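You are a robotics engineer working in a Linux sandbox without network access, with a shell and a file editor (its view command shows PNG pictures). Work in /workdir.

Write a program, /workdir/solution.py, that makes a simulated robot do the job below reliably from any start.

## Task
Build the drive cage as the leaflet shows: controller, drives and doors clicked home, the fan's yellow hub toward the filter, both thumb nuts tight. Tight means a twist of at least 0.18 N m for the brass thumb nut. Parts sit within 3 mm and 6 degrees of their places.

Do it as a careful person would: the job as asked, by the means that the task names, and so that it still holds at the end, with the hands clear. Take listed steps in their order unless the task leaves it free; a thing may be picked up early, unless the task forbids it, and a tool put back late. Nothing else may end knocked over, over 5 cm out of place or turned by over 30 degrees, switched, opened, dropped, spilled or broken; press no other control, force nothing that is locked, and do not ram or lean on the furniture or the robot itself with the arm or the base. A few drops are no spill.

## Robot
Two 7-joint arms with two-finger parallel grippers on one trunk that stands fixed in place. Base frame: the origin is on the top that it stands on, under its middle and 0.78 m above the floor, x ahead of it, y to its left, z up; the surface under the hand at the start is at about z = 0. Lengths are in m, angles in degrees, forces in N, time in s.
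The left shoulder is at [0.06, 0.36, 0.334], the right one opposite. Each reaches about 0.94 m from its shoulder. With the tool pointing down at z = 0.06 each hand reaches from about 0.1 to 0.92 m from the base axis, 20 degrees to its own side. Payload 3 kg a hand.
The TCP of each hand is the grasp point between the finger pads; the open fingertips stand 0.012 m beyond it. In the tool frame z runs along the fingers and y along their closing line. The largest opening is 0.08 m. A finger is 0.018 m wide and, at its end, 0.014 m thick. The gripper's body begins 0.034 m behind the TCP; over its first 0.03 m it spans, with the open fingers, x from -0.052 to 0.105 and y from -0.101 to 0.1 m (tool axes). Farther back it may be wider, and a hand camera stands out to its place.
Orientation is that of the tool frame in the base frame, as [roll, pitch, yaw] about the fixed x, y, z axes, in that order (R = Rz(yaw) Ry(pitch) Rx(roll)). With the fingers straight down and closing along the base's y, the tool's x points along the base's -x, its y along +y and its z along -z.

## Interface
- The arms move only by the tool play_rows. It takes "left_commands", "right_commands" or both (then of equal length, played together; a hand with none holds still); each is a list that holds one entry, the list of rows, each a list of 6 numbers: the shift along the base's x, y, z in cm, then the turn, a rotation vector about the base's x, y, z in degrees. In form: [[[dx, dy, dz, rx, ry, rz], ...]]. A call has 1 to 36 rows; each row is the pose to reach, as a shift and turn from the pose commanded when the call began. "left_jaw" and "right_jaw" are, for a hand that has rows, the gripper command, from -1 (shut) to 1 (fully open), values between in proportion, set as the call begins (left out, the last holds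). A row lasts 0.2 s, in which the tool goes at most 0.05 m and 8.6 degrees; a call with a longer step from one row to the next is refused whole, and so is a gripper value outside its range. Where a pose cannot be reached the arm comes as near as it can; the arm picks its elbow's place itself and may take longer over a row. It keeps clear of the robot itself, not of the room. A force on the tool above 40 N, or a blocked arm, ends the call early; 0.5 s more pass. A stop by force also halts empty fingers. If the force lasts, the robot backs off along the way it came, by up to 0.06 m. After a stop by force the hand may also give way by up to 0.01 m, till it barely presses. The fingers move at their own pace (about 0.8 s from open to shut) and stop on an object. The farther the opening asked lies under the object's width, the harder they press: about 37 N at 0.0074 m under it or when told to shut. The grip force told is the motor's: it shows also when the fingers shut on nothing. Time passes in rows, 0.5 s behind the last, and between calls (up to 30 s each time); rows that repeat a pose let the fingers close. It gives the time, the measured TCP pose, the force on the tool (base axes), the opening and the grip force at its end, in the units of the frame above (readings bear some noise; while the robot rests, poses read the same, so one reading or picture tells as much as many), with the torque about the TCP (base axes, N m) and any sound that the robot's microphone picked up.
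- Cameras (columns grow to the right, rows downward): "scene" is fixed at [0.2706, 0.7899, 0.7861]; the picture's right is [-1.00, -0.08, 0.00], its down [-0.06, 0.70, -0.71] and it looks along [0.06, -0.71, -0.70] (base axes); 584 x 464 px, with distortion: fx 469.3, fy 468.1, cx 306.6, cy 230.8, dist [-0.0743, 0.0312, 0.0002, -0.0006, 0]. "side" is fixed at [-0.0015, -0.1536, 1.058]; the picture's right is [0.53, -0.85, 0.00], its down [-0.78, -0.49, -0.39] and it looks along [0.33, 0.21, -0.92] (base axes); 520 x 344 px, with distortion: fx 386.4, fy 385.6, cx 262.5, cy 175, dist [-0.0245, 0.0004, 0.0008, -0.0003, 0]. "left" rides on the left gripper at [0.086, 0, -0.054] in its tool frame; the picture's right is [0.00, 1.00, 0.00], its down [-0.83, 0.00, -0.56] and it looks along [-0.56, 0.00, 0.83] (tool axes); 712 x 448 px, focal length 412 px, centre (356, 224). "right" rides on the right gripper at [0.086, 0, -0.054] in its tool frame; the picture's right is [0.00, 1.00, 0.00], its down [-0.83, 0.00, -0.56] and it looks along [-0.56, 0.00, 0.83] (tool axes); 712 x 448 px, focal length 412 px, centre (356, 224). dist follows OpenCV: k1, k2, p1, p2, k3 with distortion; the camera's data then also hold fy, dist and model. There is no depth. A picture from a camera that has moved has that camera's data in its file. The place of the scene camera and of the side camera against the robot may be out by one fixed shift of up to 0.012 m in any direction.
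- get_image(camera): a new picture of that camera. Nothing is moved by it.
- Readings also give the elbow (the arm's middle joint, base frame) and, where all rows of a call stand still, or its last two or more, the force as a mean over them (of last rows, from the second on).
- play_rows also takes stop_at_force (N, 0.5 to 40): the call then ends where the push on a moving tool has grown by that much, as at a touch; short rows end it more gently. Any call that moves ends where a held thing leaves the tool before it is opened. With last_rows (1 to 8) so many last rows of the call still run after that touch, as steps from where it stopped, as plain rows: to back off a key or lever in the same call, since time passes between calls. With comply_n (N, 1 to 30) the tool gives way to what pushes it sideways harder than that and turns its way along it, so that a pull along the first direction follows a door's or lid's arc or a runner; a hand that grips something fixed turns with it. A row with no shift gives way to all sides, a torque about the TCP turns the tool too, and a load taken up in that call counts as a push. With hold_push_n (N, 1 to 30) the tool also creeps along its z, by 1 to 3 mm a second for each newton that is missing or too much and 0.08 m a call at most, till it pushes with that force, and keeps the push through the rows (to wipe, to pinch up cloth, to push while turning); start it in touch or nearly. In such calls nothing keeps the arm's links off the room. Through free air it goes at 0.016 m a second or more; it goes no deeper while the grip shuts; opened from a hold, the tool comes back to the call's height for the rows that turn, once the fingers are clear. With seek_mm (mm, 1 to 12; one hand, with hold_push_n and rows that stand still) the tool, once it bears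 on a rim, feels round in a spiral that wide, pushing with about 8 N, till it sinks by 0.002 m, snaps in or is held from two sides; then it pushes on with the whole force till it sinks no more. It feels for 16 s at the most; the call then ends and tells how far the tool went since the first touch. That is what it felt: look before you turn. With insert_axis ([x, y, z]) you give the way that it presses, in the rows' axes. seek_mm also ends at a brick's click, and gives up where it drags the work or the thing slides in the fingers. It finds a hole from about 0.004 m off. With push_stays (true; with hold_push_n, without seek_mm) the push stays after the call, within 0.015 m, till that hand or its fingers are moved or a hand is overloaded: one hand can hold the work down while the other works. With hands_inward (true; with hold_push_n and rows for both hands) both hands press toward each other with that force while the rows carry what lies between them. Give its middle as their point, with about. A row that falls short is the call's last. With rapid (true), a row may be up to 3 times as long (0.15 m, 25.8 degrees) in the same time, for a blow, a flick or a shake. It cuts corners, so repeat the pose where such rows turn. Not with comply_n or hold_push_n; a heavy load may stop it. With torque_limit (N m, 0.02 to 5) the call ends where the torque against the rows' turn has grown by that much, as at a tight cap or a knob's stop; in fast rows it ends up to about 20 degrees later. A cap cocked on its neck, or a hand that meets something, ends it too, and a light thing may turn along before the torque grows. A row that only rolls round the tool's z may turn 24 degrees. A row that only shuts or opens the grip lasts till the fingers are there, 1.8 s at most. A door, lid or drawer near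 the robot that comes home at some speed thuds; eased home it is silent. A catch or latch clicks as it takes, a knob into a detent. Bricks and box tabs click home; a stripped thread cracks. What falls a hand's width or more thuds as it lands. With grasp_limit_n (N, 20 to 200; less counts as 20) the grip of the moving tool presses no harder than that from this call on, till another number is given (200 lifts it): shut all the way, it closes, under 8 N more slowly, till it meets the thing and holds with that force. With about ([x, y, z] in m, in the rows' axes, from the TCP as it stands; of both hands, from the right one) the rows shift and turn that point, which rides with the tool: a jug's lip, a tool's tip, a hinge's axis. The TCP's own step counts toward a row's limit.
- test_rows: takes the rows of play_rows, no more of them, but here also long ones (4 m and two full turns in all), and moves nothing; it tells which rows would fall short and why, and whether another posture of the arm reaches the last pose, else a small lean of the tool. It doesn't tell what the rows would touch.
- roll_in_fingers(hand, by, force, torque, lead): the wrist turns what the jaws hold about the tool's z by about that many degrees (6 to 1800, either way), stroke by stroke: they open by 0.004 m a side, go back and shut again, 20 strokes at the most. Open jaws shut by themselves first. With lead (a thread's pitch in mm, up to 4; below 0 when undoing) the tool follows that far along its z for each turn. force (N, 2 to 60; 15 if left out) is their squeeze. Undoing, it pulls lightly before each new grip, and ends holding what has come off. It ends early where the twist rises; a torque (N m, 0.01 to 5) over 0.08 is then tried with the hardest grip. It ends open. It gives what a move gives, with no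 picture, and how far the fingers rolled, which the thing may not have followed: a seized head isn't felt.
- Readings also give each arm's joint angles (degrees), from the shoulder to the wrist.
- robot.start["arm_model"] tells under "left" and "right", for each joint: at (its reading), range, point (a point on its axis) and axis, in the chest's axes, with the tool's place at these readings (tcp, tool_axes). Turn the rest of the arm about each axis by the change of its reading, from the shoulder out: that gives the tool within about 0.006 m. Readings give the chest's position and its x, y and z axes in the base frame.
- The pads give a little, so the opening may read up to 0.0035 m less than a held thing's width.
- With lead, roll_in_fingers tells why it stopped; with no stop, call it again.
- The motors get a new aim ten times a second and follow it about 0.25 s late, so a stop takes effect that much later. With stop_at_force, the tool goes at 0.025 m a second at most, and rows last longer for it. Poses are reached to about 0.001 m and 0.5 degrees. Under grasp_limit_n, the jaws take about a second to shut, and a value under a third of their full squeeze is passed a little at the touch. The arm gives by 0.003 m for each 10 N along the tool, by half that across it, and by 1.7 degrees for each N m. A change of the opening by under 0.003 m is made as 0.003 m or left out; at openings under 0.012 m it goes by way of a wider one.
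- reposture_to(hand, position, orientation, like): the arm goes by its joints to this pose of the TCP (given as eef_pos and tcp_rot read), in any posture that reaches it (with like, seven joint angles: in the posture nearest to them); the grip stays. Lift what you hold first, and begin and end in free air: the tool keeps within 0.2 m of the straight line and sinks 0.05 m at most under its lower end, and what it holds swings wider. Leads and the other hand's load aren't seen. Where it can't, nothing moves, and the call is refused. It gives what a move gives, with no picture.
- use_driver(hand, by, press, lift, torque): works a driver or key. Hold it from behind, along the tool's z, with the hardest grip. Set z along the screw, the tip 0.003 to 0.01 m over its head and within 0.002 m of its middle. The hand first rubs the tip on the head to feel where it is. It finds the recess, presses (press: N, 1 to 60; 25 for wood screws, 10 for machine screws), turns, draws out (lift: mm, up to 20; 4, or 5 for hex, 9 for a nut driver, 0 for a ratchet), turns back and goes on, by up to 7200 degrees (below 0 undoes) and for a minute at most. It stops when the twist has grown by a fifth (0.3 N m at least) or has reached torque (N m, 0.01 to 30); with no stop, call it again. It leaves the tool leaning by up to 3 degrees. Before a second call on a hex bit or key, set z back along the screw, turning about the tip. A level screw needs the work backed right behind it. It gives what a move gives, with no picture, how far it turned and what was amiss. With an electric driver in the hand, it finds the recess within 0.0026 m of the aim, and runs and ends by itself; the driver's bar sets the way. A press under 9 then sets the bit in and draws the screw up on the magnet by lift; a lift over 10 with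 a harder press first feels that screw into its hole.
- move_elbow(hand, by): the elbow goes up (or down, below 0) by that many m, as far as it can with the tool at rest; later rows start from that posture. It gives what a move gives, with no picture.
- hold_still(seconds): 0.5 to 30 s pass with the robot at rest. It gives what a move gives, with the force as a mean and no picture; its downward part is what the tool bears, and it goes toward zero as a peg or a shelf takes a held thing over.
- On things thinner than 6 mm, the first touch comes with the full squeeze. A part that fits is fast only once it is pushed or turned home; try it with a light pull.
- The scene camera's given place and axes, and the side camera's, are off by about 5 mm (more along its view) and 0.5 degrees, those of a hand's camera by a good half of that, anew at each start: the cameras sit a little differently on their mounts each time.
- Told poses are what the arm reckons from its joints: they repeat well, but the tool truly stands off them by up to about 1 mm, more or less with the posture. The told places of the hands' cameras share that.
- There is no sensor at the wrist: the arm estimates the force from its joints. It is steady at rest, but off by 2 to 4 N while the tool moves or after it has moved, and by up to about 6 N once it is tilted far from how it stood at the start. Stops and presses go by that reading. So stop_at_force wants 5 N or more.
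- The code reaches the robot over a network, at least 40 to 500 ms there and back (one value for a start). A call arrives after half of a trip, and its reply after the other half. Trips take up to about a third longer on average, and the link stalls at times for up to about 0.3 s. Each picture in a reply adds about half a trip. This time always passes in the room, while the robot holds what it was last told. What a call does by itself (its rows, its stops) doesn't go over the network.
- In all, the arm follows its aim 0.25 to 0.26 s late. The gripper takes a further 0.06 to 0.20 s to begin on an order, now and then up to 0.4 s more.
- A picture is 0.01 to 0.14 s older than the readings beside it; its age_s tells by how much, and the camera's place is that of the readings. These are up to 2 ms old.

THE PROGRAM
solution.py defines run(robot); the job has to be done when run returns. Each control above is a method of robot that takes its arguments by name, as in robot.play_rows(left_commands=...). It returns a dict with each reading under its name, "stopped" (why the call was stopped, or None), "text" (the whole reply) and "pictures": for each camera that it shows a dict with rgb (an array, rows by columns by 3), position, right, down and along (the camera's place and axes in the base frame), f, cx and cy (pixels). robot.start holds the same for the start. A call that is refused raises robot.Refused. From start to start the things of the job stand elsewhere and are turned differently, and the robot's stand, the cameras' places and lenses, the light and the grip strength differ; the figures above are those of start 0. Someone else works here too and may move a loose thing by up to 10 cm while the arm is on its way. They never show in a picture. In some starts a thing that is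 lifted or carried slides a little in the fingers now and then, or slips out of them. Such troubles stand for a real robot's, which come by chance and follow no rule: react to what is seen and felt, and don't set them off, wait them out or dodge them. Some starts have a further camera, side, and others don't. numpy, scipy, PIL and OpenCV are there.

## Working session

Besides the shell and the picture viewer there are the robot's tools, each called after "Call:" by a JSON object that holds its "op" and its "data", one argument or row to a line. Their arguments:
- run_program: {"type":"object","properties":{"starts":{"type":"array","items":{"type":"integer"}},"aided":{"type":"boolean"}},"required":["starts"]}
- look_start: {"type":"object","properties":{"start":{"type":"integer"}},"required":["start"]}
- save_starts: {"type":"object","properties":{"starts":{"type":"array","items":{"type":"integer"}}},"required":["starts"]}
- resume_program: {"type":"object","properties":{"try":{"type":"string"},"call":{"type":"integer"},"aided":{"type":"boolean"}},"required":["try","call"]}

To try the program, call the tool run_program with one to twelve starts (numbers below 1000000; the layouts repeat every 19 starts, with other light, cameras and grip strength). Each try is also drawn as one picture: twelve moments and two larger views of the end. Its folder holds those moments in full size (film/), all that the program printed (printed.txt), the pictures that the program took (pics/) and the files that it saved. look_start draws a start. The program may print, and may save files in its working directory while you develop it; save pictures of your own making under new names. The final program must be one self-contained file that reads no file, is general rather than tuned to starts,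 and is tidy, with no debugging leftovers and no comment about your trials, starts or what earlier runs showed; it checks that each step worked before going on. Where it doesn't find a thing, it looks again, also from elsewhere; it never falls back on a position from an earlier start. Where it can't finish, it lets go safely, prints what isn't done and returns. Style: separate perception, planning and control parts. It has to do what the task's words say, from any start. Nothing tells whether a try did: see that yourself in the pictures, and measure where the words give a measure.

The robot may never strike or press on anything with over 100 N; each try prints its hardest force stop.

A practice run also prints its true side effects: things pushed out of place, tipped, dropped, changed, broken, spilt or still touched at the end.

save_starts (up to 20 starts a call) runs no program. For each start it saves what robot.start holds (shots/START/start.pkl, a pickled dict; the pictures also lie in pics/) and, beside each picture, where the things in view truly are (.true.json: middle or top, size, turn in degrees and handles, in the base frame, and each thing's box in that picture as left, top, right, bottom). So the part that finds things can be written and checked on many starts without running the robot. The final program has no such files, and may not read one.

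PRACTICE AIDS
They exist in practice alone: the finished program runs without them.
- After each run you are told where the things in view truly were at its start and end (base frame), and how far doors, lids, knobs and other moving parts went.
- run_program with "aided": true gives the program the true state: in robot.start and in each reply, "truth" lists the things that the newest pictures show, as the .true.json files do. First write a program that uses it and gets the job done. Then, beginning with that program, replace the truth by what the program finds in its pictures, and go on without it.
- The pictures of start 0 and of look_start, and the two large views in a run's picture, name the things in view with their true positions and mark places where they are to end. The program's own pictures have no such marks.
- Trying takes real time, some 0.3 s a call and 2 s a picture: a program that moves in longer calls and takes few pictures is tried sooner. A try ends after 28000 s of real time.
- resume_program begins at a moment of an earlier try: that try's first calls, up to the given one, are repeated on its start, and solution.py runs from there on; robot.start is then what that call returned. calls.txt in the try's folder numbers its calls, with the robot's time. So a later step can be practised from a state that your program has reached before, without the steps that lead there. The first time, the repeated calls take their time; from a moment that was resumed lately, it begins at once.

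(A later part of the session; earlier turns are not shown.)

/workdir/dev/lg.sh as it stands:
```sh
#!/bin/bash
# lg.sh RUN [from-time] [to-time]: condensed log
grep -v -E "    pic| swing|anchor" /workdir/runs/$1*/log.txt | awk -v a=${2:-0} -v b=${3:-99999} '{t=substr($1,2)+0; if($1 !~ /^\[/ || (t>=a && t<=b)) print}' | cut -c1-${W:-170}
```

```bash
cd /workdir && cat src/i_planner.py src/h_grasps.py
```

```text
# --- Ways for the arms.

CRUISE = 0.19  # nothing but the leaflet is higher than this
HOVER = 0.008  # a part is lined up this far over its mouth
FINGERTIP = 0.0122
NUT_OPENING, NUT_HOLD = 0.036, 0.0105  # the fingers around a nut on its stud, and the TCP over its middle
NUT_START = 0.005  # a nut meets the thread a little more than this over its seat
PRESS_POINTS = {"controller": (-3.2, 0, 55), "drive": (0, 0, 50), "fan": (0, 0, 35), "filter": (0, -16, 64.2),
                "door": (0, -11, 14.4), "bar": (0, 0, 4)}
AIMS = ("ready", "upright", "elsewhere")  # why a part is set down: to go in next, to turn it, or only to free it
ROUTE_MARGIN, LINK_MARGIN, HAND_MARGIN, ARMS_MARGIN = 0.015, 0.005, 0.0008, 0.015
BODY_MARGIN = 0.028  # the robot may stop a wrist that comes this near to its mast or to the other arm's base
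PARKING_SPOTS = ((0.4, 0.42, 0.42), (0.3, 0.42, 0.55), (0.25, 0.42, 0.7), (0.25, 0.3, 0.7), (0.3, 0.58, 0.62))


def trace(start, *goals, step=0.012, turn_step=6.0):
    """Poses in even steps along straight lines through the goals."""
    poses = []
    for goal in goals:
        distance, angle = gap_between(start, goal)
        count = int(max(1, np.ceil(distance / step), np.ceil(angle / turn_step)))
        poses += blend(start, goal, np.arange(1, count + 1) / count)
        start = goal
    return poses


def raised(pose, gear, height=CRUISE):
    """The pose straight above, at which all of the gear is at least at that height."""
    return shift(z=max(0.0, height - gear.at(pose).bottom())) @ pose


def spread_out(postures, apart):
    """Those postures that differ by so many degrees from all before them."""
    kept = np.ones(len(postures), bool)
    for index, posture in enumerate(postures):
        if kept[index]:
            kept[index + 1:] &= np.abs(postures[index + 1:] - posture).max(1) > apart
    return postures[kept]


def lean_of(tool):
    return 180 - tilt_of(tool)


class Way:
    """A stretch of tool poses. The arm comes to the first one through free air with `gear` (its hand and load),
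    and goes on in straight lines; `checks` are pairs of boxes (hand, room) that must stay apart there."""

    def __init__(self, arm, poses, gear, checks=()):
        self.arm, self.poses, self.gear, self.checks = arm, poses, gear, checks
        self.postures, self.cost, self.effort = None, np.inf, np.inf  # the effort leaves out the journey to it


class Planner:
    def __init__(self, scene, arms):
        self.scene, self.arms = scene, arms
        self.stows = {arm: self.find_stows(arm) for arm in arms}

    def room(self, without=()):
        return sum((arm.body.base for arm in self.arms), self.scene.boxes(without))

    def partner(self, arm):
        return next(other for other in self.arms if other is not arm)

    @staticmethod
    def sweep(arm, postures, gear):
        """The room that an arm and its gear take in some postures, without the shoulder."""
        return arm.body.boxes(postures, slice(1, None)) + gear.at(arm.linkage.state(postures)[0])

    def whole_sweep(self, arm, postures, gear):
        return self.sweep(arm, postures, gear) + arm.body.boxes(postures, slice(1))

    def find_stows(self, arm):
        """Postures in which an arm can wait, the easiest first, each with the room that it takes."""
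        postures = [spread_out(arm.linkage.postures(shift(x, y * arm.side, z) @ DOWN), 18) for x, y, z in PARKING_SPOTS]
        costs = np.concatenate([arm.linkage.strain(q) + 0.12 * rank for rank, q in enumerate(postures)])
        return [(q, self.sweep(arm, q, hand_boxes(0.08)), arm.body.boxes(q, slice(1)))
                for q in np.vstack(postures)[np.argsort(costs)][:np.sum(costs < 1.6)] if abs(q[0]) < 100]

    def free_stows(self, arm, avoid, room):
        """Yields the rank and posture of each stow that stays clear of both rooms."""
        for rank, (posture, limb, shoulder) in enumerate(self.stows[arm]):
            if avoid.clears(shoulder) and avoid.clears(limb) and limb.clears(room, 0.02):
                yield rank, posture

    def hindrance(self, way, postures, room):
        """What it costs to get the other arm out of a way; infinite where that can't be done."""
        needed = self.whole_sweep(way.arm, postures, way.gear).grown(ARMS_MARGIN / MM + 4)
        return next((0.3 * (rank > 0) for rank, _ in self.free_stows(self.partner(way.arm), needed, room)), np.inf)

    def paths(self, way, starts):
        return way.arm.linkage.follow(starts, trace(way.poses[0], *way.poses[1:], step=0.04, turn_step=10))

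    def solve(self, way, room, avoid=None):
        """Chooses the postures for a way. Returns it, or None where there are none. The other arm is taken to
        stand aside, unless the room that it keeps is given as `avoid`."""
        arm, linkage, room = way.arm, way.arm.linkage, room + (avoid or NO_BOXES)
        headroom = way.gear.at(way.poses[0]).clearance(room, far=ROUTE_MARGIN + 0.003)
        if headroom < 0.007 or not all(hand.clears(around, HAND_MARGIN) for hand, around in way.checks):
            return None
        paths = self.paths(way, spread_out(linkage.postures(way.poses[0]), 8))
        journeys = np.abs(paths[:, 0] - arm.q).max(1) / 300
        costs = (linkage.strain(paths.reshape(-1, 7)).reshape(paths.shape[:2]).max(1) + journeys
                 + 30 * (ROUTE_MARGIN + 0.003 - headroom))
        for batch in np.split(np.argsort(costs), [2, 12]):
            batch = batch[costs[batch] < min(way.cost, 4.0)]
            gaps = arm.body.gaps(paths[batch], room, ROUTE_MARGIN + 0.003)
            for index, gap in zip(batch, gaps):
                cost = costs[index] + 30 * (ROUTE_MARGIN + 0.003 - gap[0])
                if gap.min() > LINK_MARGIN and gap[0] > 0.007 and cost < way.cost:
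                    wrist = arm.body.boxes(paths[index], slice(3, None))
                    cost += 40 * (BODY_MARGIN - wrist.clearance(self.partner(arm).body.base + MAST, BODY_MARGIN))
                    cost += 0.0 if avoid else self.hindrance(way, paths[index], room)
                    if cost < way.cost:
                        way.postures, way.cost, way.effort = paths[index], cost, cost - journeys[index]
        return way if way.postures is not None else None

    def shortcut(self, way, room):
        """The postures of a short straight move to the start of a way, where that does as well as a route."""
        arm = way.arm
        distance, angle = gap_between(arm.aim, way.poses[0])
        if distance > 0.2 or angle > 45:
            return None
        paths = self.paths(Way(arm, [arm.aim] + way.poses, way.gear), arm.q)
        onward = paths[:, -len(way.postures):].reshape(-1, 7)
        margin = min(ROUTE_MARGIN, arm.gear().at([arm.aim, way.poses[0]]).clearance(room) - MM)
        if (not len(paths) or arm.linkage.strain(onward).max() > way.cost + 0.3
                or arm.body.gaps(paths, room, 0.01).min() < LINK_MARGIN
                or not arm.gear().at(trace(arm.aim, way.poses[0])).clears(room, margin)):
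            return None
        return paths[0]

    # Routes through free air: straight lines in the joints.

    def swing(self, arm, a, b):
        return a + np.linspace(0, 1, 2 + int(np.abs(b - a).max() / 4))[:, None] * (b - a)

    def passable(self, arm, a, b, gear, room, margin):
        postures = self.swing(arm, a, b)
        points = arm.linkage.state(postures)[0][:, :3, 3]
        line = unit(points[-1] - points[0])
        along = np.clip((points - points[0]) @ line, 0, np.linalg.norm(points[-1] - points[0]))
        return (np.linalg.norm(points - points[0] - np.outer(along, line), axis=1).max() < 0.17
                and points[:, 2].min() > points[[0, -1], 2].min() - 0.035
                and self.sweep(arm, postures, gear).clears(room, margin))

    def stopovers(self, arm, goal, gear, room, count):
        """Free postures that a route to the goal may pass through: above both ends, and around the line between."""
        lifted = [q for end in (arm.q, goal) for tool in arm.linkage.state(end)[0] for path in arm.linkage.follow(
            end, [shift(z=z) @ tool for z in (0.04, 0.08, 0.12, 0.16)]) for q in path[2::2]]
        random = np.random.default_rng(count)
        shares = random.uniform(-0.1, 1.1, (6 * count, 1))
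        spread = np.array([18, 18, 14, 18, 14, 18, 20]) * np.linspace(0.4, 1.0 + count / 60, len(shares))[:, None]
        postures = arm.q + shares * (goal - arm.q) + spread * random.normal(size=spread.shape)
        tools, most = arm.linkage.state(postures)[0], max(1.6, *arm.linkage.strain(np.array([arm.q, goal])))
        postures = postures[(arm.linkage.leeway(postures) > 8) & (tools[:, 2, 2] < -0.4) & (tools[:, 2, 3] > CRUISE)
                            & (arm.linkage.strain(postures) < most)]
        postures = [*lifted, *(stow[0] for stow in self.stows[arm][:3]), *postures]
        return list(itertools.islice((q for q in postures if self.sweep(arm, q, gear).clears(room, 0.02)), count))

    def route(self, arm, goal, gear, room, banned=()):
        """The postures by which the arm gets to a goal posture, or None. It doesn't begin with a banned one."""
        margin = min(ROUTE_MARGIN, self.sweep(arm, np.array([arm.q, goal]), gear).clearance(room) - 0.002)
        if margin < -0.012:
            return None
        if not banned and self.passable(arm, arm.q, goal, gear, room, margin):
            return [goal]
        for count in (40, 120):
            stops = [arm.q, goal] + self.stopovers(arm, goal, gear, room, count)
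            queue, reached = [(0.0, 0.0, [0])], set()
            while queue:
                _, cost, path = heapq.heappop(queue)
                a, b = stops[path[-2:][0]], stops[path[-1]]
                if (path[-1] in reached or len(path) == 2 and any(np.abs(b - q).max() < 1 for q in banned)
                        or len(path) > 1 and not self.passable(arm, a, b, gear, room, margin)):
                    continue
                if path[-1] == 1:
                    return [stops[i] for i in path[1:]]
                reached.add(path[-1])
                for index in set(range(len(stops))) - reached:
                    total = cost + 30 + np.abs(stops[index] - b).max()
                    onward = np.abs(goal - stops[index]).max() + 30 * (index != 1)
                    heapq.heappush(queue, (total + 1.3 * onward, total, path + [index]))
        return None

    # Ways to look, to stand aside, to pick and to place.

    def viewings(self, arm, target, views, blinds=NO_BOXES, avoid=None):
        """Yields the ways to those views (distance, heading, pitch from straight down) that can be taken."""
        room = self.room([self.partner(arm).load])
        for distance, yaw, pitch in views:
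            optic = np.degrees(np.arccos(arm.mount[2, 2]))
            tool = turn("z", yaw) @ turn("y", optic - pitch) @ DOWN
            camera = tool @ arm.mount
            tool[:3, 3] = target - distance * camera[:3, 2] - camera[:3, 3]
            ray = Boxes.spanning((pm(1), pm(1), (20, distance / MM - 60))).at(tool @ arm.mount)
            if ray.clears(blinds):
                way = self.solve(Way(arm, [tool], arm.gear()), room, avoid)
                if way and way.cost < 2.0:
                    yield way

    def observings(self, way, place):
        """Yields ways for the other hand to see a part that comes along a way into its place, by its face."""
        other, cage = self.partner(way.arm), self.scene.cage
        target = carry(cage.pose, [*place.pose[:2, 3], RIM * MM + 0.03])
        yaw = -other.side * abs(heading(cage.pose))
        views = [(d, yaw + more, pitch) for pitch, more, d in itertools.product((55, 45), (0, 20, -20, 45, -45), (0.33, 0.4))]
        avoid = (self.sweep(way.arm, way.postures, way.gear) + way.arm.boxes()).grown(12)
        return self.viewings(other, target, views, PALM.at(way.poses[1]), avoid)

    def parkings(self, arm, avoid):
        """Yields ways to postures that leave the room `avoid` free."""
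        for _, posture in self.free_stows(arm, avoid, self.room([arm.load])):
            way = Way(arm, list(arm.linkage.state(posture)[0]), arm.gear())
            way.postures, way.cost = posture[None], -np.inf
            yield way

    def picking(self, arm, thing, grasp):
        """The way to a grasp from where the hand's camera sees it, and up again."""
        tool, hand = thing.pose @ grasp.hold, hand_boxes(grasp.opening)
        room, others = self.room(), self.room([thing])
        top = raised(tool, HULLS[thing.kind].at(inverse(grasp.hold)) + hand)
        back, up = -tool[:3, 2], np.array([0, 0, 1.0])
        for away in (back * max(0.11, 0.2 - tool[2, 3]), back * 0.11, unit(back + up) * 0.12, up * 0.12):
            entry = shift(*away) @ tool
            checks = [(hand.at(trace(entry, tool)), room), (hand.at(trace(tool, top)), others)]
            way = self.solve(Way(arm, [entry, tool, top], hand, checks), room)
            if way:
                return way
        return None

    def lowest_rise(self, arm, grasp, place, seated):
        """How far over its seat a part still is where the hand can take it no lower; None if that is too high."""
        rises = np.arange(place.drop, (NUT_START if place.kind == "nut" else 0) - 1e-6, -MM)
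        hands = hand_boxes(grasp.released()).at([shift(z=z) @ seated @ grasp.hold for z in rises])
        free = hands.clearances(self.room([arm.load]), far=0.004).reshape(len(rises), -1).min(1)
        count = np.cumprod(free > 1.5 * HAND_MARGIN).sum()
        return rises[count - 1] if count else None

    def placing(self, arm, kind, grasp, place, symmetries=None):
        """The way that brings a held part over its place and as far down as the hand can go."""
        room, hand = self.room([arm.load]), hand_boxes(grasp.released())
        gear, best = hand + HULLS[kind].at(inverse(grasp.hold)), None
        for symmetry in symmetries or place.symmetries:
            seated = self.scene.cage.pose @ place.pose @ symmetry
            rise = self.lowest_rise(arm, grasp, place, seated)
            if rise is not None:
                lowest, hover = (shift(z=z) @ seated @ grasp.hold for z in (rise, place.entry + HOVER))
                entry = raised(hover, gear)
                way = self.solve(Way(arm, [entry, hover, lowest], gear, [(hand.at(trace(entry, hover)), room)]), room)
                if way and (best is None or way.cost < best.cost):
                    way.symmetry, best = symmetry, way
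        return best

    def handiest(self, ways, last):
        """Of some ways the one that is easiest, with the arm that was used last if that will do."""
        room = self.room()
        return min(filter(None, (self.solve(way, room) for way in ways)), default=None,
                   key=lambda way: way.cost + (way.arm is not last) + gap_between(way.arm.aim, way.poses[0])[1] / 100)

    def pressing(self, thing, rise, last):
        """The way of shut fingertips onto a part that stands over its seat: above it, touching it, and home."""
< truncated lines 265-300 >
                   for cost, grasp in best.values() for arm in arms]
        return sorted(options, key=lambda option: option[0])

    @staticmethod
    def distrust(thing, arm, grasp):
        """What counts against a grasp from the failed tries of the same one, and of any from the same direction."""
        return sum(0.6 * (tried.family == grasp.family) + 0.6 * (tried.hold[:3, 2] @ grasp.hold[:3, 2] > 0.985)
                   for other, tried in thing.tries if other is arm)

    def grasp_again(self, arm, thing, grasp, planned):
        """The grasp of the same family for a part that was seen anew; None if the part is far from where it was
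        planned for, or if none fits."""
        if thing.kind == "nut":
            thing.pose = thing.pose @ turn("z", heading(inverse(thing.pose) @ planned))
        distance, angle = gap_between(planned, thing.pose)
        if distance > 0.015 or angle > 12:
            return None
        family = [g for g in (rough_grasps(thing, grasp.family) if grasp.rough else grasps_of(thing.kind))
                  if g.family == grasp.family]
        return next((option[2] for option in self.grasp_options(thing, [arm], family)), None)

    def fetching(self, thing, place, arms, last=None, enough=0.0):
        """The best arm, grasp and way to pick a part so that it can go straight into its place."""
        best = (np.inf, None)
        for cost, arm, grasp in self.grasp_options(thing, arms):
            cost += 0.0 if arm is last else 0.3
            if cost + 0.5 < best[0]:
                placing = self.placing(arm, thing.kind, grasp, place)
                way = placing and self.picking(arm, thing, grasp)
                if way and cost + way.cost + placing.cost < best[0]:
                    best = cost + way.cost + placing.cost, (thing, grasp, way)
                    if best[0] < enough:
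                        break
        return best

    def next_pick(self, things, place, last):
        """The part, grasp and way to pick next: for the place if one will do, else to set it down in a better way."""
        plan = min((self.fetching(thing, place, self.arms, last) for thing in things), key=lambda option: option[0])[1]
        if plan:
            return plan
        for limit, aim in grid((1.6, np.inf), AIMS):
            options = [(*option, thing) for thing in things if not (thing.set_down and aim == "elsewhere" and limit < np.inf)
                       for option in self.grasp_options(thing, self.arms, rough_grasps(thing) if aim == "elsewhere" else None)]
            for _, thing, grasp, way in self.easiest_first(options, aim):
                if way.effort < limit and self.setting_down(way.arm, thing, grasp, place, aim):
                    return thing, grasp, way
        raise Trouble(f"no hand can take a {place.kind}")

    def easiest_first(self, options, aim):
        """Yields the options (cost, arm, grasp, thing) that serve an aim with their ways, by their total cost."""
        solved = []
        for cost, arm, grasp, thing in sorted(options, key=lambda option: option[0]):
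            while solved and solved[0][0] < cost + 0.8:
                yield solved.pop(0)
            way = self.stances_for(thing, grasp, aim) and self.picking(arm, thing, grasp)
            if way:
                solved = sorted(solved + [(cost + way.cost, thing, grasp, way)], key=lambda option: option[0])
        yield from solved

    @staticmethod
    def stances_for(thing, grasp, aim):
        """The poses at the table's origin in which a grasp can set a part down for an aim, the most upright first."""
        tilt, lying = tilt_of(thing.pose), frame((0, 0, 0), thing.pose[:3, :3])
        limit = {"ready": 45 if thing.kind == "door" else 95, "upright": tilt - 10, "elsewhere": tilt + 10}[aim]
        poses = [s.pose for s in sorted(STANCES[thing.kind], key=lambda s: s.tilt) if s.steady and s.tilt < limit]
        if aim == "elsewhere":
            poses.append(shift(z=-carry(lying, thing.shape.corners)[:, 2].min()) @ lying)
        return [pose for pose in poses if lean_of(pose @ grasp.hold) < 48
                and hand_boxes(grasp.released()).at(pose @ grasp.hold).bottom() > -2 * MM]

    def free_spots(self, arm, thing):
        """Points on the table with room around them, those that lie well for the arm first."""
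        (near, far), (right, left) = self.scene.extent
        points = np.array(grid(np.arange(max(near, 0.15), far - 0.08, 0.03), np.arange(right + 0.08, left - 0.08, 0.03)))
        probes = Boxes.spanning((pm(1), pm(1), (2, 100))).at([shift(x, y) for x, y in points])
        things = sum((t.boxes() for t in self.scene.things if t is not thing), MAST)
        gaps = probes.clearances(sum((other.body.base for other in self.arms), things), far=0.12)
        costs = (np.linalg.norm(points - [0.48, 0.25 * arm.side], axis=1)
                 + 0.5 * np.linalg.norm(points - thing.pose[:2, 3], axis=1) - 3 * gaps)
        spots = []
        for index in np.argsort(costs):
            if gaps[index] > thing.shape.radius + 0.015 and all(np.linalg.norm(points[index] - s) > 0.07 for s in spots):
                spots.append(points[index])
        return spots

    def setting_down(self, arm, thing, grasp, place, aim):
        """A pose on the table that serves an aim, and the way to set the part down in it; None if there is none."""
        room, hand = self.room([thing]), hand_boxes(grasp.released())
        gear, now = hand + HULLS[thing.kind].at(inverse(grasp.hold)), thing.pose @ grasp.hold
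        best, tolerated = (np.inf, None), 2.2
        for stance, spot in grid(self.stances_for(thing, grasp, aim), self.free_spots(arm, thing)[:10]):
            poses = [shift(*spot) @ turn("z", yaw) @ stance for yaw in range(0, 360, 30)]
            for pose in sorted(poses, key=lambda p: gap_between(p @ grasp.hold, now)[1]):
                tool = shift(z=max(0.8 * MM, MM - hand.at(pose @ grasp.hold).bottom())) @ pose @ grasp.hold
                entry, away = raised(tool, gear, 0.1), tool @ shift(z=-0.11)
                checks = [(hand.at(trace(entry, tool, away)), room)]
                way = self.solve(Way(arm, [entry, tool, away], gear, checks), room)
                if way and way.effort < 1.3 and way.cost + 0.9 < best[0]:
                    cost = way.cost + self.effort_from(thing, pose, place, aim)
                    best = (cost, (pose, way)) if cost < best[0] else best
            if best[0] < tolerated:
                break
            tolerated += 0.4 * (best[1] is not None)
        return best[1]

    def effort_from(self, thing, pose, place, aim):
        """How hard it is to pick a part up from a pose: for its place, or else to turn it more upright."""
        now, thing.pose = thing.pose, pose
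        try:
            plan = self.fetching(thing, place, self.arms, enough=3.0)[1]
            if plan or aim == "ready":
                return plan[2].effort if plan else np.inf
            options = [(*option, thing) for option in self.grasp_options(thing, self.arms)]
            return next((0.5 + way.effort for *_, way in self.easiest_first(options, "upright")), np.inf)
        finally:
            thing.pose = now


# --- Grasps.

class Grasp:
    """How the tool holds a part: its pose in the part's frame, the width between the pads, and the opening
    that the fingers come with. Of the grasps in one family only the best that fits is tried."""

    def __init__(self, hold, width, opening, cost=0.0, family=None, skew=None):
        self.hold, self.width, self.opening, self.cost, self.family = hold, width, opening, cost, family
        self.rough, self.skew = skew is not None, skew or 0.0  # the closing fingers swivel the part by `skew`

    def fits(self, gap):
        """Whether the fingers read as if they held the part this way."""
        if self.rough:
            return 0.0015 < gap < self.opening - 0.003
        return max(0.0015, self.width - 0.0038) < gap < self.width + 0.002

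    def released(self):
        """The opening at which the fingers have let go."""
        return self.opening if self.rough else float(np.clip(self.width + RELEASE, LEAST_OPENING, 0.08))


RELEASE, LEAST_OPENING = 0.007, 0.0125
PAD = np.array(list(itertools.product(np.linspace(-8, 8, 7), [0], np.linspace(-6, 10.5, 12)))) * MM


def pinches(kind, across, faces, patch, points, leans, spares=(12, 8), cost=0.0):
    """Grasps that close along the part's "x" or "y" on two faces. `patch` is their extent in the other two
    axes, where the TCP lies at one of `points`; all in mm. The tool leans about the closing line."""
    axis, width, grasps = "xy".index(across), np.ptp(faces) * MM, []
    upright = turn("z", 90 - 90 * axis) @ DOWN
    for (u, v), lean, flip in itertools.product(points, leans, (0, 180)):
        hold = shift(*np.insert([u, v], axis, np.mean(faces)) * MM) @ turn(across, lean) @ upright @ turn("z", flip)
        pad = np.delete(carry(hold, PAD), axis, 1) / MM
        touching = np.all((pad >= np.min(patch, 1)) & (pad <= np.max(patch, 1)), 1).mean()
        if touching >= 0.14:
            grasps += [Grasp(hold, width, min(0.08, width + spare * MM),
                             cost + (1 - touching) + abs(u - points[0][0]) / 100 + 0.15 * rank,
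                             (across, faces, lean, flip, round(u / 20))) for rank, spare in enumerate(spares)]
    return [g for g, room in zip(grasps, hand_room(grasps, np.eye(4), HULLS[kind])) if room > 0.8 * MM]


def hand_room(grasps, pose, room):
    """For each grasp of a part at `pose`, the gap between the open hand and the room."""
    gaps, openings = np.zeros(len(grasps)), np.round([g.opening for g in grasps], 4)
    for opening in np.unique(openings):
        same = np.flatnonzero(openings == opening)
        tools = pose @ np.array([grasps[i].hold for i in same])
        gaps[same] = hand_boxes(opening).at(tools).clearances(room, far=0.004).reshape(len(same), -1).min(1)
    return gaps


def grid(us, vs):
    return list(itertools.product(us, vs))


def both_ways(*values):
    return (0, *(sign * value for value in values for sign in (1, -1)))


@functools.cache
def grasps_of(kind):
    """Plates are taken by their faces, or by their edges where they lie flat; doors by the ends of their grip."""
    upright, steep = both_ways(12, 24, 34, 44), both_ways(66, 75)
    if kind == "controller":
        return (pinches(kind, "x", (-4, 4), (pm(19.5), (3, 52.5)), grid((0, 7, -7), (46, 49, 52)), upright, (10, 8))
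                + pinches(kind, "y", pm(35), ((-8, 4), pm(55)), grid(range(-10, 9), (46,)), steep, (10,), 0.6))
    if kind == "drive":
        return (pinches(kind, "x", pm(3.5), (pm(35), pm(50)), grid((0, 12, -12, 24, -24), (43, 47)), upright)
                + pinches(kind, "y", pm(35), (pm(3.5), pm(50)), grid(range(-12, 13), (43,)), steep, (10,), 0.6))
    if kind == "fan":
        return (pinches(kind, "x", pm(7.5), (pm(35), pm(35)), grid((0, 12, -12), (30,)), upright)
                + pinches(kind, "y", pm(35), (pm(7.5), pm(35)), grid(range(-10, 11, 2), (29,)), steep, (10,), 0.6))
    if kind == "filter":
        return (pinches(kind, "x", pm(2.5), ((-28, -4), (40, 64)), grid((-16,), (58, 61)), upright)
                + pinches(kind, "y", pm(35), (pm(3.5), (-64, 46)), grid(range(-12, 13), (38,)), steep, (10,), 0.6))
    if kind == "door":
        return pinches(kind, "y", (-34.3, -2.3), (pm(4), (-0.9, 14.4)), grid([0, *range(-12, 13)], range(7, 19)),
                       both_ways(15, 70, 80, 100, 115), (10, 6))
    if kind == "bar":
        return pinches(kind, "y", pm(9), (pm(110), pm(4)), grid((0, 38, -38, 44, -44), (4, 9.5)), (0,), (10, 7))
    return [Grasp(turn("z", yaw) @ g.hold, g.width, g.opening, g.cost, yaw) for yaw in range(0, 360, 30)
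            for g in pinches(kind, "y", pm(12.8), (pm(9), (-2.5, 6.5)), [(0, 7.5), (0, 10)], (0,))[::2]]


@functools.cache
def skin_of(kind):
    """Points all over a part's surface."""
    shape, random, points = SHAPES[kind], np.random.default_rng(0), [SHAPES[kind].points]
    for eye in itertools.product((-1, 1), repeat=3):
        aims = random.uniform(shape.corners.min(0), shape.corners.max(0), (1500, 3))
        depth = shape.cast(np.array(eye, float), unit(aims - eye))[0]
        points.append((eye + unit(aims - eye) * depth[:, None])[np.isfinite(depth)])
    return np.vstack(points)


def pinched(kind, pose):
    """The middle of what lies between the pads, for a part's pose in the tool frame."""
    skin = carry(pose, skin_of(kind))
    between = skin[np.all((skin[:, ::2] >= PAD.min(0)[::2]) & (skin[:, ::2] <= PAD.max(0)[::2]), 1)]
    return (between.min(0) + between.max(0)) / 2 if len(between) else np.zeros(3)


def rough_grasps(thing, family=None):
    """Grasps from above on whatever edges a part offers as it lies: good enough to move it to a better spot."""
    skin, middle = carry(thing.pose, skin_of(thing.kind)), carry(thing.pose, thing.shape.centre)
    long = thing.pose[:2, np.argmax(np.ptp(thing.shape.corners, axis=0) * np.linalg.norm(thing.pose[:2, :3], axis=0))]
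    turns = range(0, 360, 30 if thing.kind == "nut" else 90)
    lowest, highest, grasps = skin[:, 2].min(), skin[:, 2].max(), []
    for yaw, lean, along, depth in itertools.product(turns, both_ways(10, 20, 34, 46), both_ways(0.12, 0.3, 0.5, 0.7),
                                                     (8, 2, -3, -6)):
        if family and family[1:3] != (yaw, lean):
            continue
        tool = shift(*middle[:2], highest - depth * MM) @ turn("z", yaw + np.degrees(np.arctan2(long[1], long[0])))
        tool = tool @ shift(x=along * thing.shape.radius) @ turn("y", lean) @ DOWN
        local = carry(inverse(tool), skin)
        between = local[np.all((local[:, ::2] >= PAD.min(0)[::2]) & (local[:, ::2] <= PAD.max(0)[::2]), 1)]
        if len(between) < 15 or not 3 * MM < np.ptp(between[:, 1]) < 0.072:
            continue
        low, high = between[:, 1].min(), between[:, 1].max()
        first, second = (between[np.abs(between[:, 1] - face) < 0.6 * MM][:, ::2] for face in (low, high))
        askew = np.linalg.norm(first[:, None] - second, axis=2).min() / (high - low)
        cost = 2 + askew + abs(along) / 2 + (tool[2, 3] - lowest) * 10 + np.abs(np.r_[first, second][:, 0].mean()) * 50
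        for skew, spare in grid(both_ways(5, 12, 20, 30), (14, 9)):
            slant = abs(np.tan(np.radians(skew)))
            opening = (high - low) * np.hypot(1, slant) + (spare + 18 * slant) * MM
            if askew < 0.45 and slant * (high - low) < 0.011 and opening < 0.084:
                hold = inverse(thing.pose) @ swivelled(tool @ shift(y=(low + high) / 2), skew)
                grasps.append(Grasp(hold, high - low, min(0.08, round(opening, 3)), cost + slant + 2 / spare,
                                    ("rough", yaw, lean, skew), skew))
    return [g for g, room in zip(grasps, hand_room(grasps, np.eye(4), HULLS[thing.kind])) if room > -MM]
```

```bash
cd /workdir && W=200 dev/lg.sh 032_start7 70 | head -40; W=200 dev/lg.sh 032_start4 | grep -n -A28 "fill nut" | head -120
```

```text
[92 158] facing controller 655 38
[92 160] pick controller right <230.3 349.1 55.0|0.0 -0.1 -64.2> hold <0.0 7.0 52.0|180.0 12.0 90.0> 0.02
[100 163] track controller 0.64 98 <-0.3 -1.6 0.0|-0.0 0.0 0.8>
[100 163]       truth controller err [-2.3 -1.3 -8. ] yaw -63.0 tilt 1
[103 165] track controller 0.70 209 <-0.1 -5.6 0.0|0.0 0.1 0.4>
[103 165]       truth controller err [-7.4 -3.7 -8. ] yaw -63.0 tilt 1
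[106 173] pick controller left <223.6 346.3 55.0|0.0 0.1 -63.1> hold <-0.0 0.0 61.0|-179.9 -46.0 -90.1> 0.02
[121 177] track controller 0.68 56 <0.6 4.7 -0.0|-0.0 -0.1 -0.1>
[121 177]       truth controller err [-2.9 -2.1 -8. ] yaw -63.0 tilt 1
[125 178] track controller 0.82 158 <0.3 0.8 -0.0|0.0 0.0 -0.3>
[125 178]       truth controller err [-2. -2. -8.] yaw -63.0 tilt 1
[130 180]  grip 7.30 8.00 [-2.2 -2.6  0.7]
[134 182] set down <450.0 265.0 55.1|-0.1 0.0 -63.7>
[145 186] pick controller left <450.0 265.0 55.1|-0.1 0.0 -63.7> hold <0.0 0.0 46.0|-180.0 0.0 -90.0> 0.02
[147 187] track controller 0.38 51 <0.8 -0.5 -0.1|0.1 -0.0 -1.1>
[147 187] track controller 0.38 51 <0.8 -0.5 -0.1|0.1 -0.0 -1.1>
[147 187] TROUBLE it isn't where it was
[147 187] === fill controller -72.80
[155 191] facing controller 970 177
[155 191] found controller 0.46 <474.1 222.3 4.8|133.5 89.1 -109.8>
[155 193] track controller 0.63 285 <0.8 -0.2 -1.1|-0.2 -0.6 -0.6>
[158 194] facing controller 1080 35
[158 274] TROUBLE no hand can take a controller
[158 274] === fill controller -72.80
[191 371] TROUBLE no hand can take a controller
[191 371] === fill controller -72.80
[223 465] TROUBLE no hand can take a controller
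[223 465] === fill controller -72.80
[256 568] TROUBLE no hand can take a controller
[256 568] === fill controller -72.80
[288 658] TROUBLE no hand can take a controller
[288 658] === fill controller -72.80
[320 737] TROUBLE no hand can take a controller
[320 737] === fill controller -72.80
[352 806] TROUBLE no hand can take a controller
[352 806] === fill controller -72.80
[385 879] TROUBLE no hand can take a controller
[385 879] === fill controller -72.80
[417 946] TROUBLE no hand can take a controller
330:[1123 645] === fill nut -100.00
331-[1123 647] pick nut right <368.6 -319.9 14.5|0.0 -0.0 -9.2> hold <0.0 0.0 7.5|-180.0 0.0 -90.0> 0.04
332-[1131 650] track nut 0.83 64 <0.6 -0.1 -0.0|-0.1 0.0 3.8>
333-[1131 650]       truth nut err [ 0.2 -0.  -0.5] yaw -160.0 tilt 0
334-[1135 651] track nut 0.80 121 <-0.0 0.2 0.1|-0.0 0.0 5.0>
335-[1135 651]       truth nut err [ 0.2  0.2 -0.5] yaw -160.0 tilt 0
336-[1143 653]  grip 24.20 25.60 [0.1 0.7 1.6]
337-[1157 660]  observer <310.9 298.9 325.7|179.9 20.6 89.9>
338-[1157 662]  held 0.79 68 <-0.7 0.5 -2.3|-0.9 -0.3 0.0>
339-[1157 662]       truth nut err [-0.7 -0.1  0.8] yaw -98.0 tilt 0
340-[1162 666]  held 0.79 62 <-0.0 0.0 0.0|0.1 -0.1 0.0>
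341-[1162 666]       truth nut err [-0.6  0.2  0.6] yaw -98.0 tilt 1
342-[1162 666]  miss 0.67 <0.4 0.1 -0.5|-0.1 -0.1 -0.0>
343-[1166 667]    ! play_rows stopped in row 5 (right hand): FORCE (line)  [-0.5  1.7 -1. ] [-0.4 -0.8  2. ]
344-[1166 667]  lowered 6.87 5.00 [-0.4 -0.8  2. ]
345-[1198 682]    ! roll_in_fingers  {'fingers rolled': 540.0, 'strokes': 4} [-2.   1.4 -1.5] [ 0.   0.1 -0.4]
346-[1198 682]  roll  None <311.7 130.0 164.2|-179.8 -0.7 150.2>
347-[1201 685]  check (0.8798874889657835, 129) <0.5 0.1 4.9|-0.8 0.6 0.2>
348-[1201 685]       truth nut err [-0.7 -0.2 -4.1] yaw 83.0 tilt 0
349-[1269 709]    ! roll_in_fingers  {'fingers rolled': 900.0, 'strokes': 6} [-1.8  1.4 -1.6] [ 0.1 -0.2 -1.7]
350-[1269 709]  roll  None <311.6 129.9 163.4|-179.7 -0.3 179.2>
351-[1336 735]    ! roll_in_fingers the twist at the wrist rose to the torque asked for {'fingers rolled': 786.0, 'strokes': 7} [-1.6  1.4 -1.6] [ 0.6  0.5 -1.1]
352-[1336 735]  roll  the twist at the wrist rose to the torque asked for <312.3 129.4 161.5|180.0 0.3 -9.7>
353-[1344 739]    ! roll_in_fingers  {'fingers rolled': 90.0, 'strokes': 2} [-1.7  1.4 -1.8] [-1.3  0.3  1. ]
354-[1344 739]  roll  None <311.2 129.1 161.3|179.5 0.0 -99.7>
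355-[1404 762]    ! roll_in_fingers the twist at the wrist rose to the torque asked for {'fingers rolled': 494.0, 'strokes': 7} [-1.6  1.4 -1.8] [ 0.7  0.  -0.9]
356-[1404 762]  roll  the twist at the wrist rose to the torque asked for <311.4 130.0 160.5|179.9 0.2 -59.3>
357-[1420 769]    ! roll_in_fingers  {'fingers rolled': 90.0, 'strokes': 3} [-1.6  1.3 -1.8] [-0.4 -0.4  1.1]
358-[1420 769]  roll  None <311.1 130.1 159.7|-180.0 0.0 -151.6>
--
378:[1606 845] === fill nut -100.00
379-[1609 847]  check (0.7574876164611396, 54) <-0.3 0.2 0.1|0.4 0.2 0.2>
380-[1609 847]       truth nut err [-0.7 -0.2 -0.1] yaw -131.0 tilt 0
381-[1634 857]    ! roll_in_fingers the twist at the wrist rose to the torque asked for {'fingers rolled': 128.0, 'strokes': 3} [-1.  -0.1 -0.5] [ 1.7 -0.2  0.5]
382-[1634 857]  roll  the twist at the wrist rose to the torque asked for <311.3 130.0 160.3|179.5 -0.4 -157.6>
383-[1649 864]    ! roll_in_fingers  {'fingers rolled': 90.0, 'strokes': 2} [-1.  -0.1 -0.3] [1.2 0.7 0.1]
384-[1649 864]  roll  None <311.7 130.2 160.0|-180.0 -0.8 173.0>
385-[1653 867]  check (0.9351980961065938, 68) <0.5 0.5 -0.9|-0.6 0.4 -0.0>
386-[1653 867]       truth nut err [-0.7 -0.2 -0.1] yaw -132.0 tilt 0
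387-[1687 879]    ! roll_in_fingers the twist at the wrist rose to the torque asked for {'fingers rolled': 137.0, 'strokes': 3} [-0.9 -0.1 -0.3] [1.1 0.8 0.3]
388-[1687 879]  roll  the twist at the wrist rose to the torque asked for <311.8 129.8 159.9|179.7 0.7 -75.8>
389-[1704 887]    ! roll_in_fingers  {'fingers rolled': 90.0, 'strokes': 2} [-1.  -0.1 -0.4] [0.1 1.4 0. ]
390-[1704 887]  roll  None <311.4 129.7 159.1|179.7 -0.1 -124.8>
391-[1708 889]  check (0.769613984194753, 53) <0.1 0.1 0.3|-0.5 -0.4 -0.7>
392-[1708 889]       truth nut err [-0.7 -0.2 -0.1] yaw -133.0 tilt 0
393-[1768 913]    ! roll_in_fingers the twist at the wrist rose to the torque asked for {'fingers rolled': 469.0, 'strokes': 6} [-1.1  0.1 -0.3] [-0.2  1.6  0.1]
394-[1768 913]  roll  the twist at the wrist rose to the torque asked for <312.0 130.6 159.4|180.0 0.4 -66.5>
395-[1777 917]    ! roll_in_fingers  {'fingers rolled': 90.0, 'strokes': 2} [-1.   0.1 -0.3] [ 0.3 -0.1  0.5]
396-[1777 917]  roll  None <312.5 130.5 158.9|179.8 -0.2 -156.5>
397-[1781 920]  check (0.9445957808116124, 66) <-0.0 0.1 -0.3|-0.6 -0.3 0.0>
398-[1781 920]       truth nut err [-0.7 -0.2 -0.1] yaw -134.0 tilt 0
399-[1831 938]    ! roll_in_fingers  {'fingers rolled': 424.0, 'strokes': 5} [-1.1  0.  -0.5] [-0.9  1.5 -1.4]
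400-[1831 938]  roll  None <311.7 130.2 159.9|180.0 0.7 -19.9>
401-[1835 939] TROUBLE it doesn't go home
402:[1835 939] === fill nut -100.00
403-[1838 941]  check (0.9113554926411342, 64) <0.2 0.2 0.7|0.6 -0.1 0.1>
404-[1838 941]       truth nut err [-0.7 -0.2 -0.1] yaw -134.0 tilt 0
405-[1884 960]    ! roll_in_fingers the twist at the wrist rose to the torque asked for {'fingers rolled': 319.0, 'strokes': 6} [-1.   0.3 -0.4] [ 0.  -0.4  0.9]
406-[1884 960]  roll  the twist at the wrist rose to the torque asked for <311.9 130.0 160.1|180.0 0.4 -78.0>
407-[1893 965]    ! roll_in_fingers  {'fingers rolled': 90.0, 'strokes': 2} [-0.3  0.3 -0.3] [-1.   0.3 -0.5]
408-[1893 965]  roll  None <312.1 130.2 159.8|179.7 0.2 -168.1>
409-[1897 967]  check (0.9317931139554436, 68) <0.3 0.5 -0.7|-0.5 -0.1 0.3>
410-[1897 967]       truth nut err [-0.7 -0.2 -0.1] yaw -135.0 tilt 0
411-[1933 980]    ! roll_in_fingers  {'fingers rolled': 283.0, 'strokes': 3} [-0.4  0.2 -0.4] [ 0.5  3.  -0.1]
412-[1933 980]  roll  None <311.8 128.8 160.3|-180.0 0.3 -101.3>
413-[1938 982]  check (0.8729703614802578, 65) <-0.6 0.3 -0.2|0.3 0.1 -0.2>
414-[1938 982]       truth nut err [-0.7 -0.2 -0.1] yaw -136.0 tilt 0
415-[1986 1002]    ! roll_in_fingers the twist at the wrist rose to the torque asked for {'fingers rolled': 337.0, 'strokes': 6} [-0.3  0.  -0.5] [0.9 0.5 0.1]
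416-[1986 1002]  roll  the twist at the wrist rose to the torque asked for <311.9 130.3 159.2|180.0 0.6 -69.1>
417-[1997 1007]    ! roll_in_fingers the twist at the wrist rose to the torque asked for {'fingers rolled': 1.0, 'strokes': 2} [-0.2  0.1 -0.5] [-0.2  1.9 -0.8]
418-[1997 1007]  roll  the twist at the wrist rose to the torque asked for <311.8 130.6 159.0|180.0 0.6 -70.2>
419-[2001 1009]  check (0.8814506896660692, 68) <-0.5 -0.1 -0.3|0.3 -0.1 -0.0>
420-[2001 1009]       truth nut err [-0.7 -0.2 -0.1] yaw -136.0 tilt 0
421:[2001 1009] === fill nut 100.00
422-[2001 1024] pick nut left <197.5 -67.8 6.9|0.0 -0.0 5.5> hold <0.0 0.0 9.5|-180.0 10.0 175.0> 0.04
423-[2025 1029] track nut 0.95 71 <1.2 0.1 -0.4|-0.0 0.1 -1.4>
424-[2025 1029]       truth nut err [ 0.6 -0.6 -0.5] yaw 72.0 tilt 0
425-[2031 1031] track nut 0.86 135 <-1.4 0.0 2.2|0.2 1.9 0.6>
426-[2031 1031]       truth nut err [-0.8 -0.7  1.7] yaw 72.0 tilt 0
427-[2038 1033]  grip 23.50 25.78 [-2.5  1.  -1.3]
428-[2042 1035] set down <600.0 270.0 6.5|0.0 0.0 0.0>
429-[2056 1042] pick nut left <600.0 270.0 6.5|0.0 0.0 0.0> hold <0.0 0.0 7.5|180.0 0.0 180.0> 0.04
430-[2060 1043] track nut 1.00 76 <2.4 -1.0 0.0|0.0 -0.1 0.4>
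431-[2060 1043]       truth nut err [ 0.4 -0.  -0.5] yaw 67.0 tilt 0
432-[2066 1045] track nut 0.82 126 <0.2 0.3 0.1|-0.0 0.1 -1.2>
433-[2066 1045]       truth nut err [ 0.6  0.3 -0.4] yaw 67.0 tilt 0
434-[2073 1046]  grip 23.80 25.60 [-0.1  1.  -1.1]
435-[2082 1051]  observer <312.5 -239.0 327.2|-180.0 21.0 -90.0>
436-[2082 1053]  held 0.85 91 <-0.4 -0.8 0.5|0.2 0.7 -0.0>
437-[2082 1053]       truth nut err [-0.2 -0.3  0.3] yaw 7.0 tilt 0
438-[2087 1056]  held 0.83 90 <-0.2 0.4 0.2|-0.2 0.3 -0.0>
439-[2087 1056]       truth nut err [ 0.2 -0.5  1.2] yaw 7.0 tilt 1
440-[2087 1056]  miss 1.06 <-0.2 1.0 0.0|-0.2 0.2 0.1>
441-[2092 1058]    ! play_rows stopped in row 5 (left hand): FORCE (line)  [-0.3  2.1 -1.7] [-0.6 -0.7  0.3]
442-[2092 1058]  lowered 6.61 5.00 [-0.3  2.1 -1.7]
443-[2122 1075]    ! roll_in_fingers  {'fingers rolled': 540.0, 'strokes': 4} [ 0.6  0.  -1.2] [-0.6  0.  -0.3]
444-[2122 1075]  roll  None <312.2 -70.1 161.2|179.3 -0.7 -60.1>
445-[2125 1077]  check (0.8829620580674002, 120) <-0.5 -0.3 4.6|-0.5 0.3 0.0>
446-[2125 1077]       truth nut err [-0.6 -0.2 -4. ] yaw -172.0 tilt 0
447-[2196 1103]    ! roll_in_fingers  {'fingers rolled': 900.0, 'strokes': 6} [ 0.2 -2.  -0.7] [ 0.1  2.5 -0.3]
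448-[2196 1103]  roll  None <311.4 -70.3 161.9|-179.8 0.5 -45.7>
449-[2255 1128]    ! roll_in_fingers the twist at the wrist rose to the torque asked for {'fingers rolled': 746.0, 'strokes': 6} [-0.4 -0.6 -1.9] [ 0.1  2.5 -0.9]
--
476:[2474 1212] === fill nut 100.00
477-[2477 1214]  check (0.9383541587964884, 68) <-0.2 -0.1 0.3|0.5 0.3 -0.1>
478-[2477 1214]       truth nut err [-0.6 -0.2 -0. ] yaw -25.0 tilt 0
```

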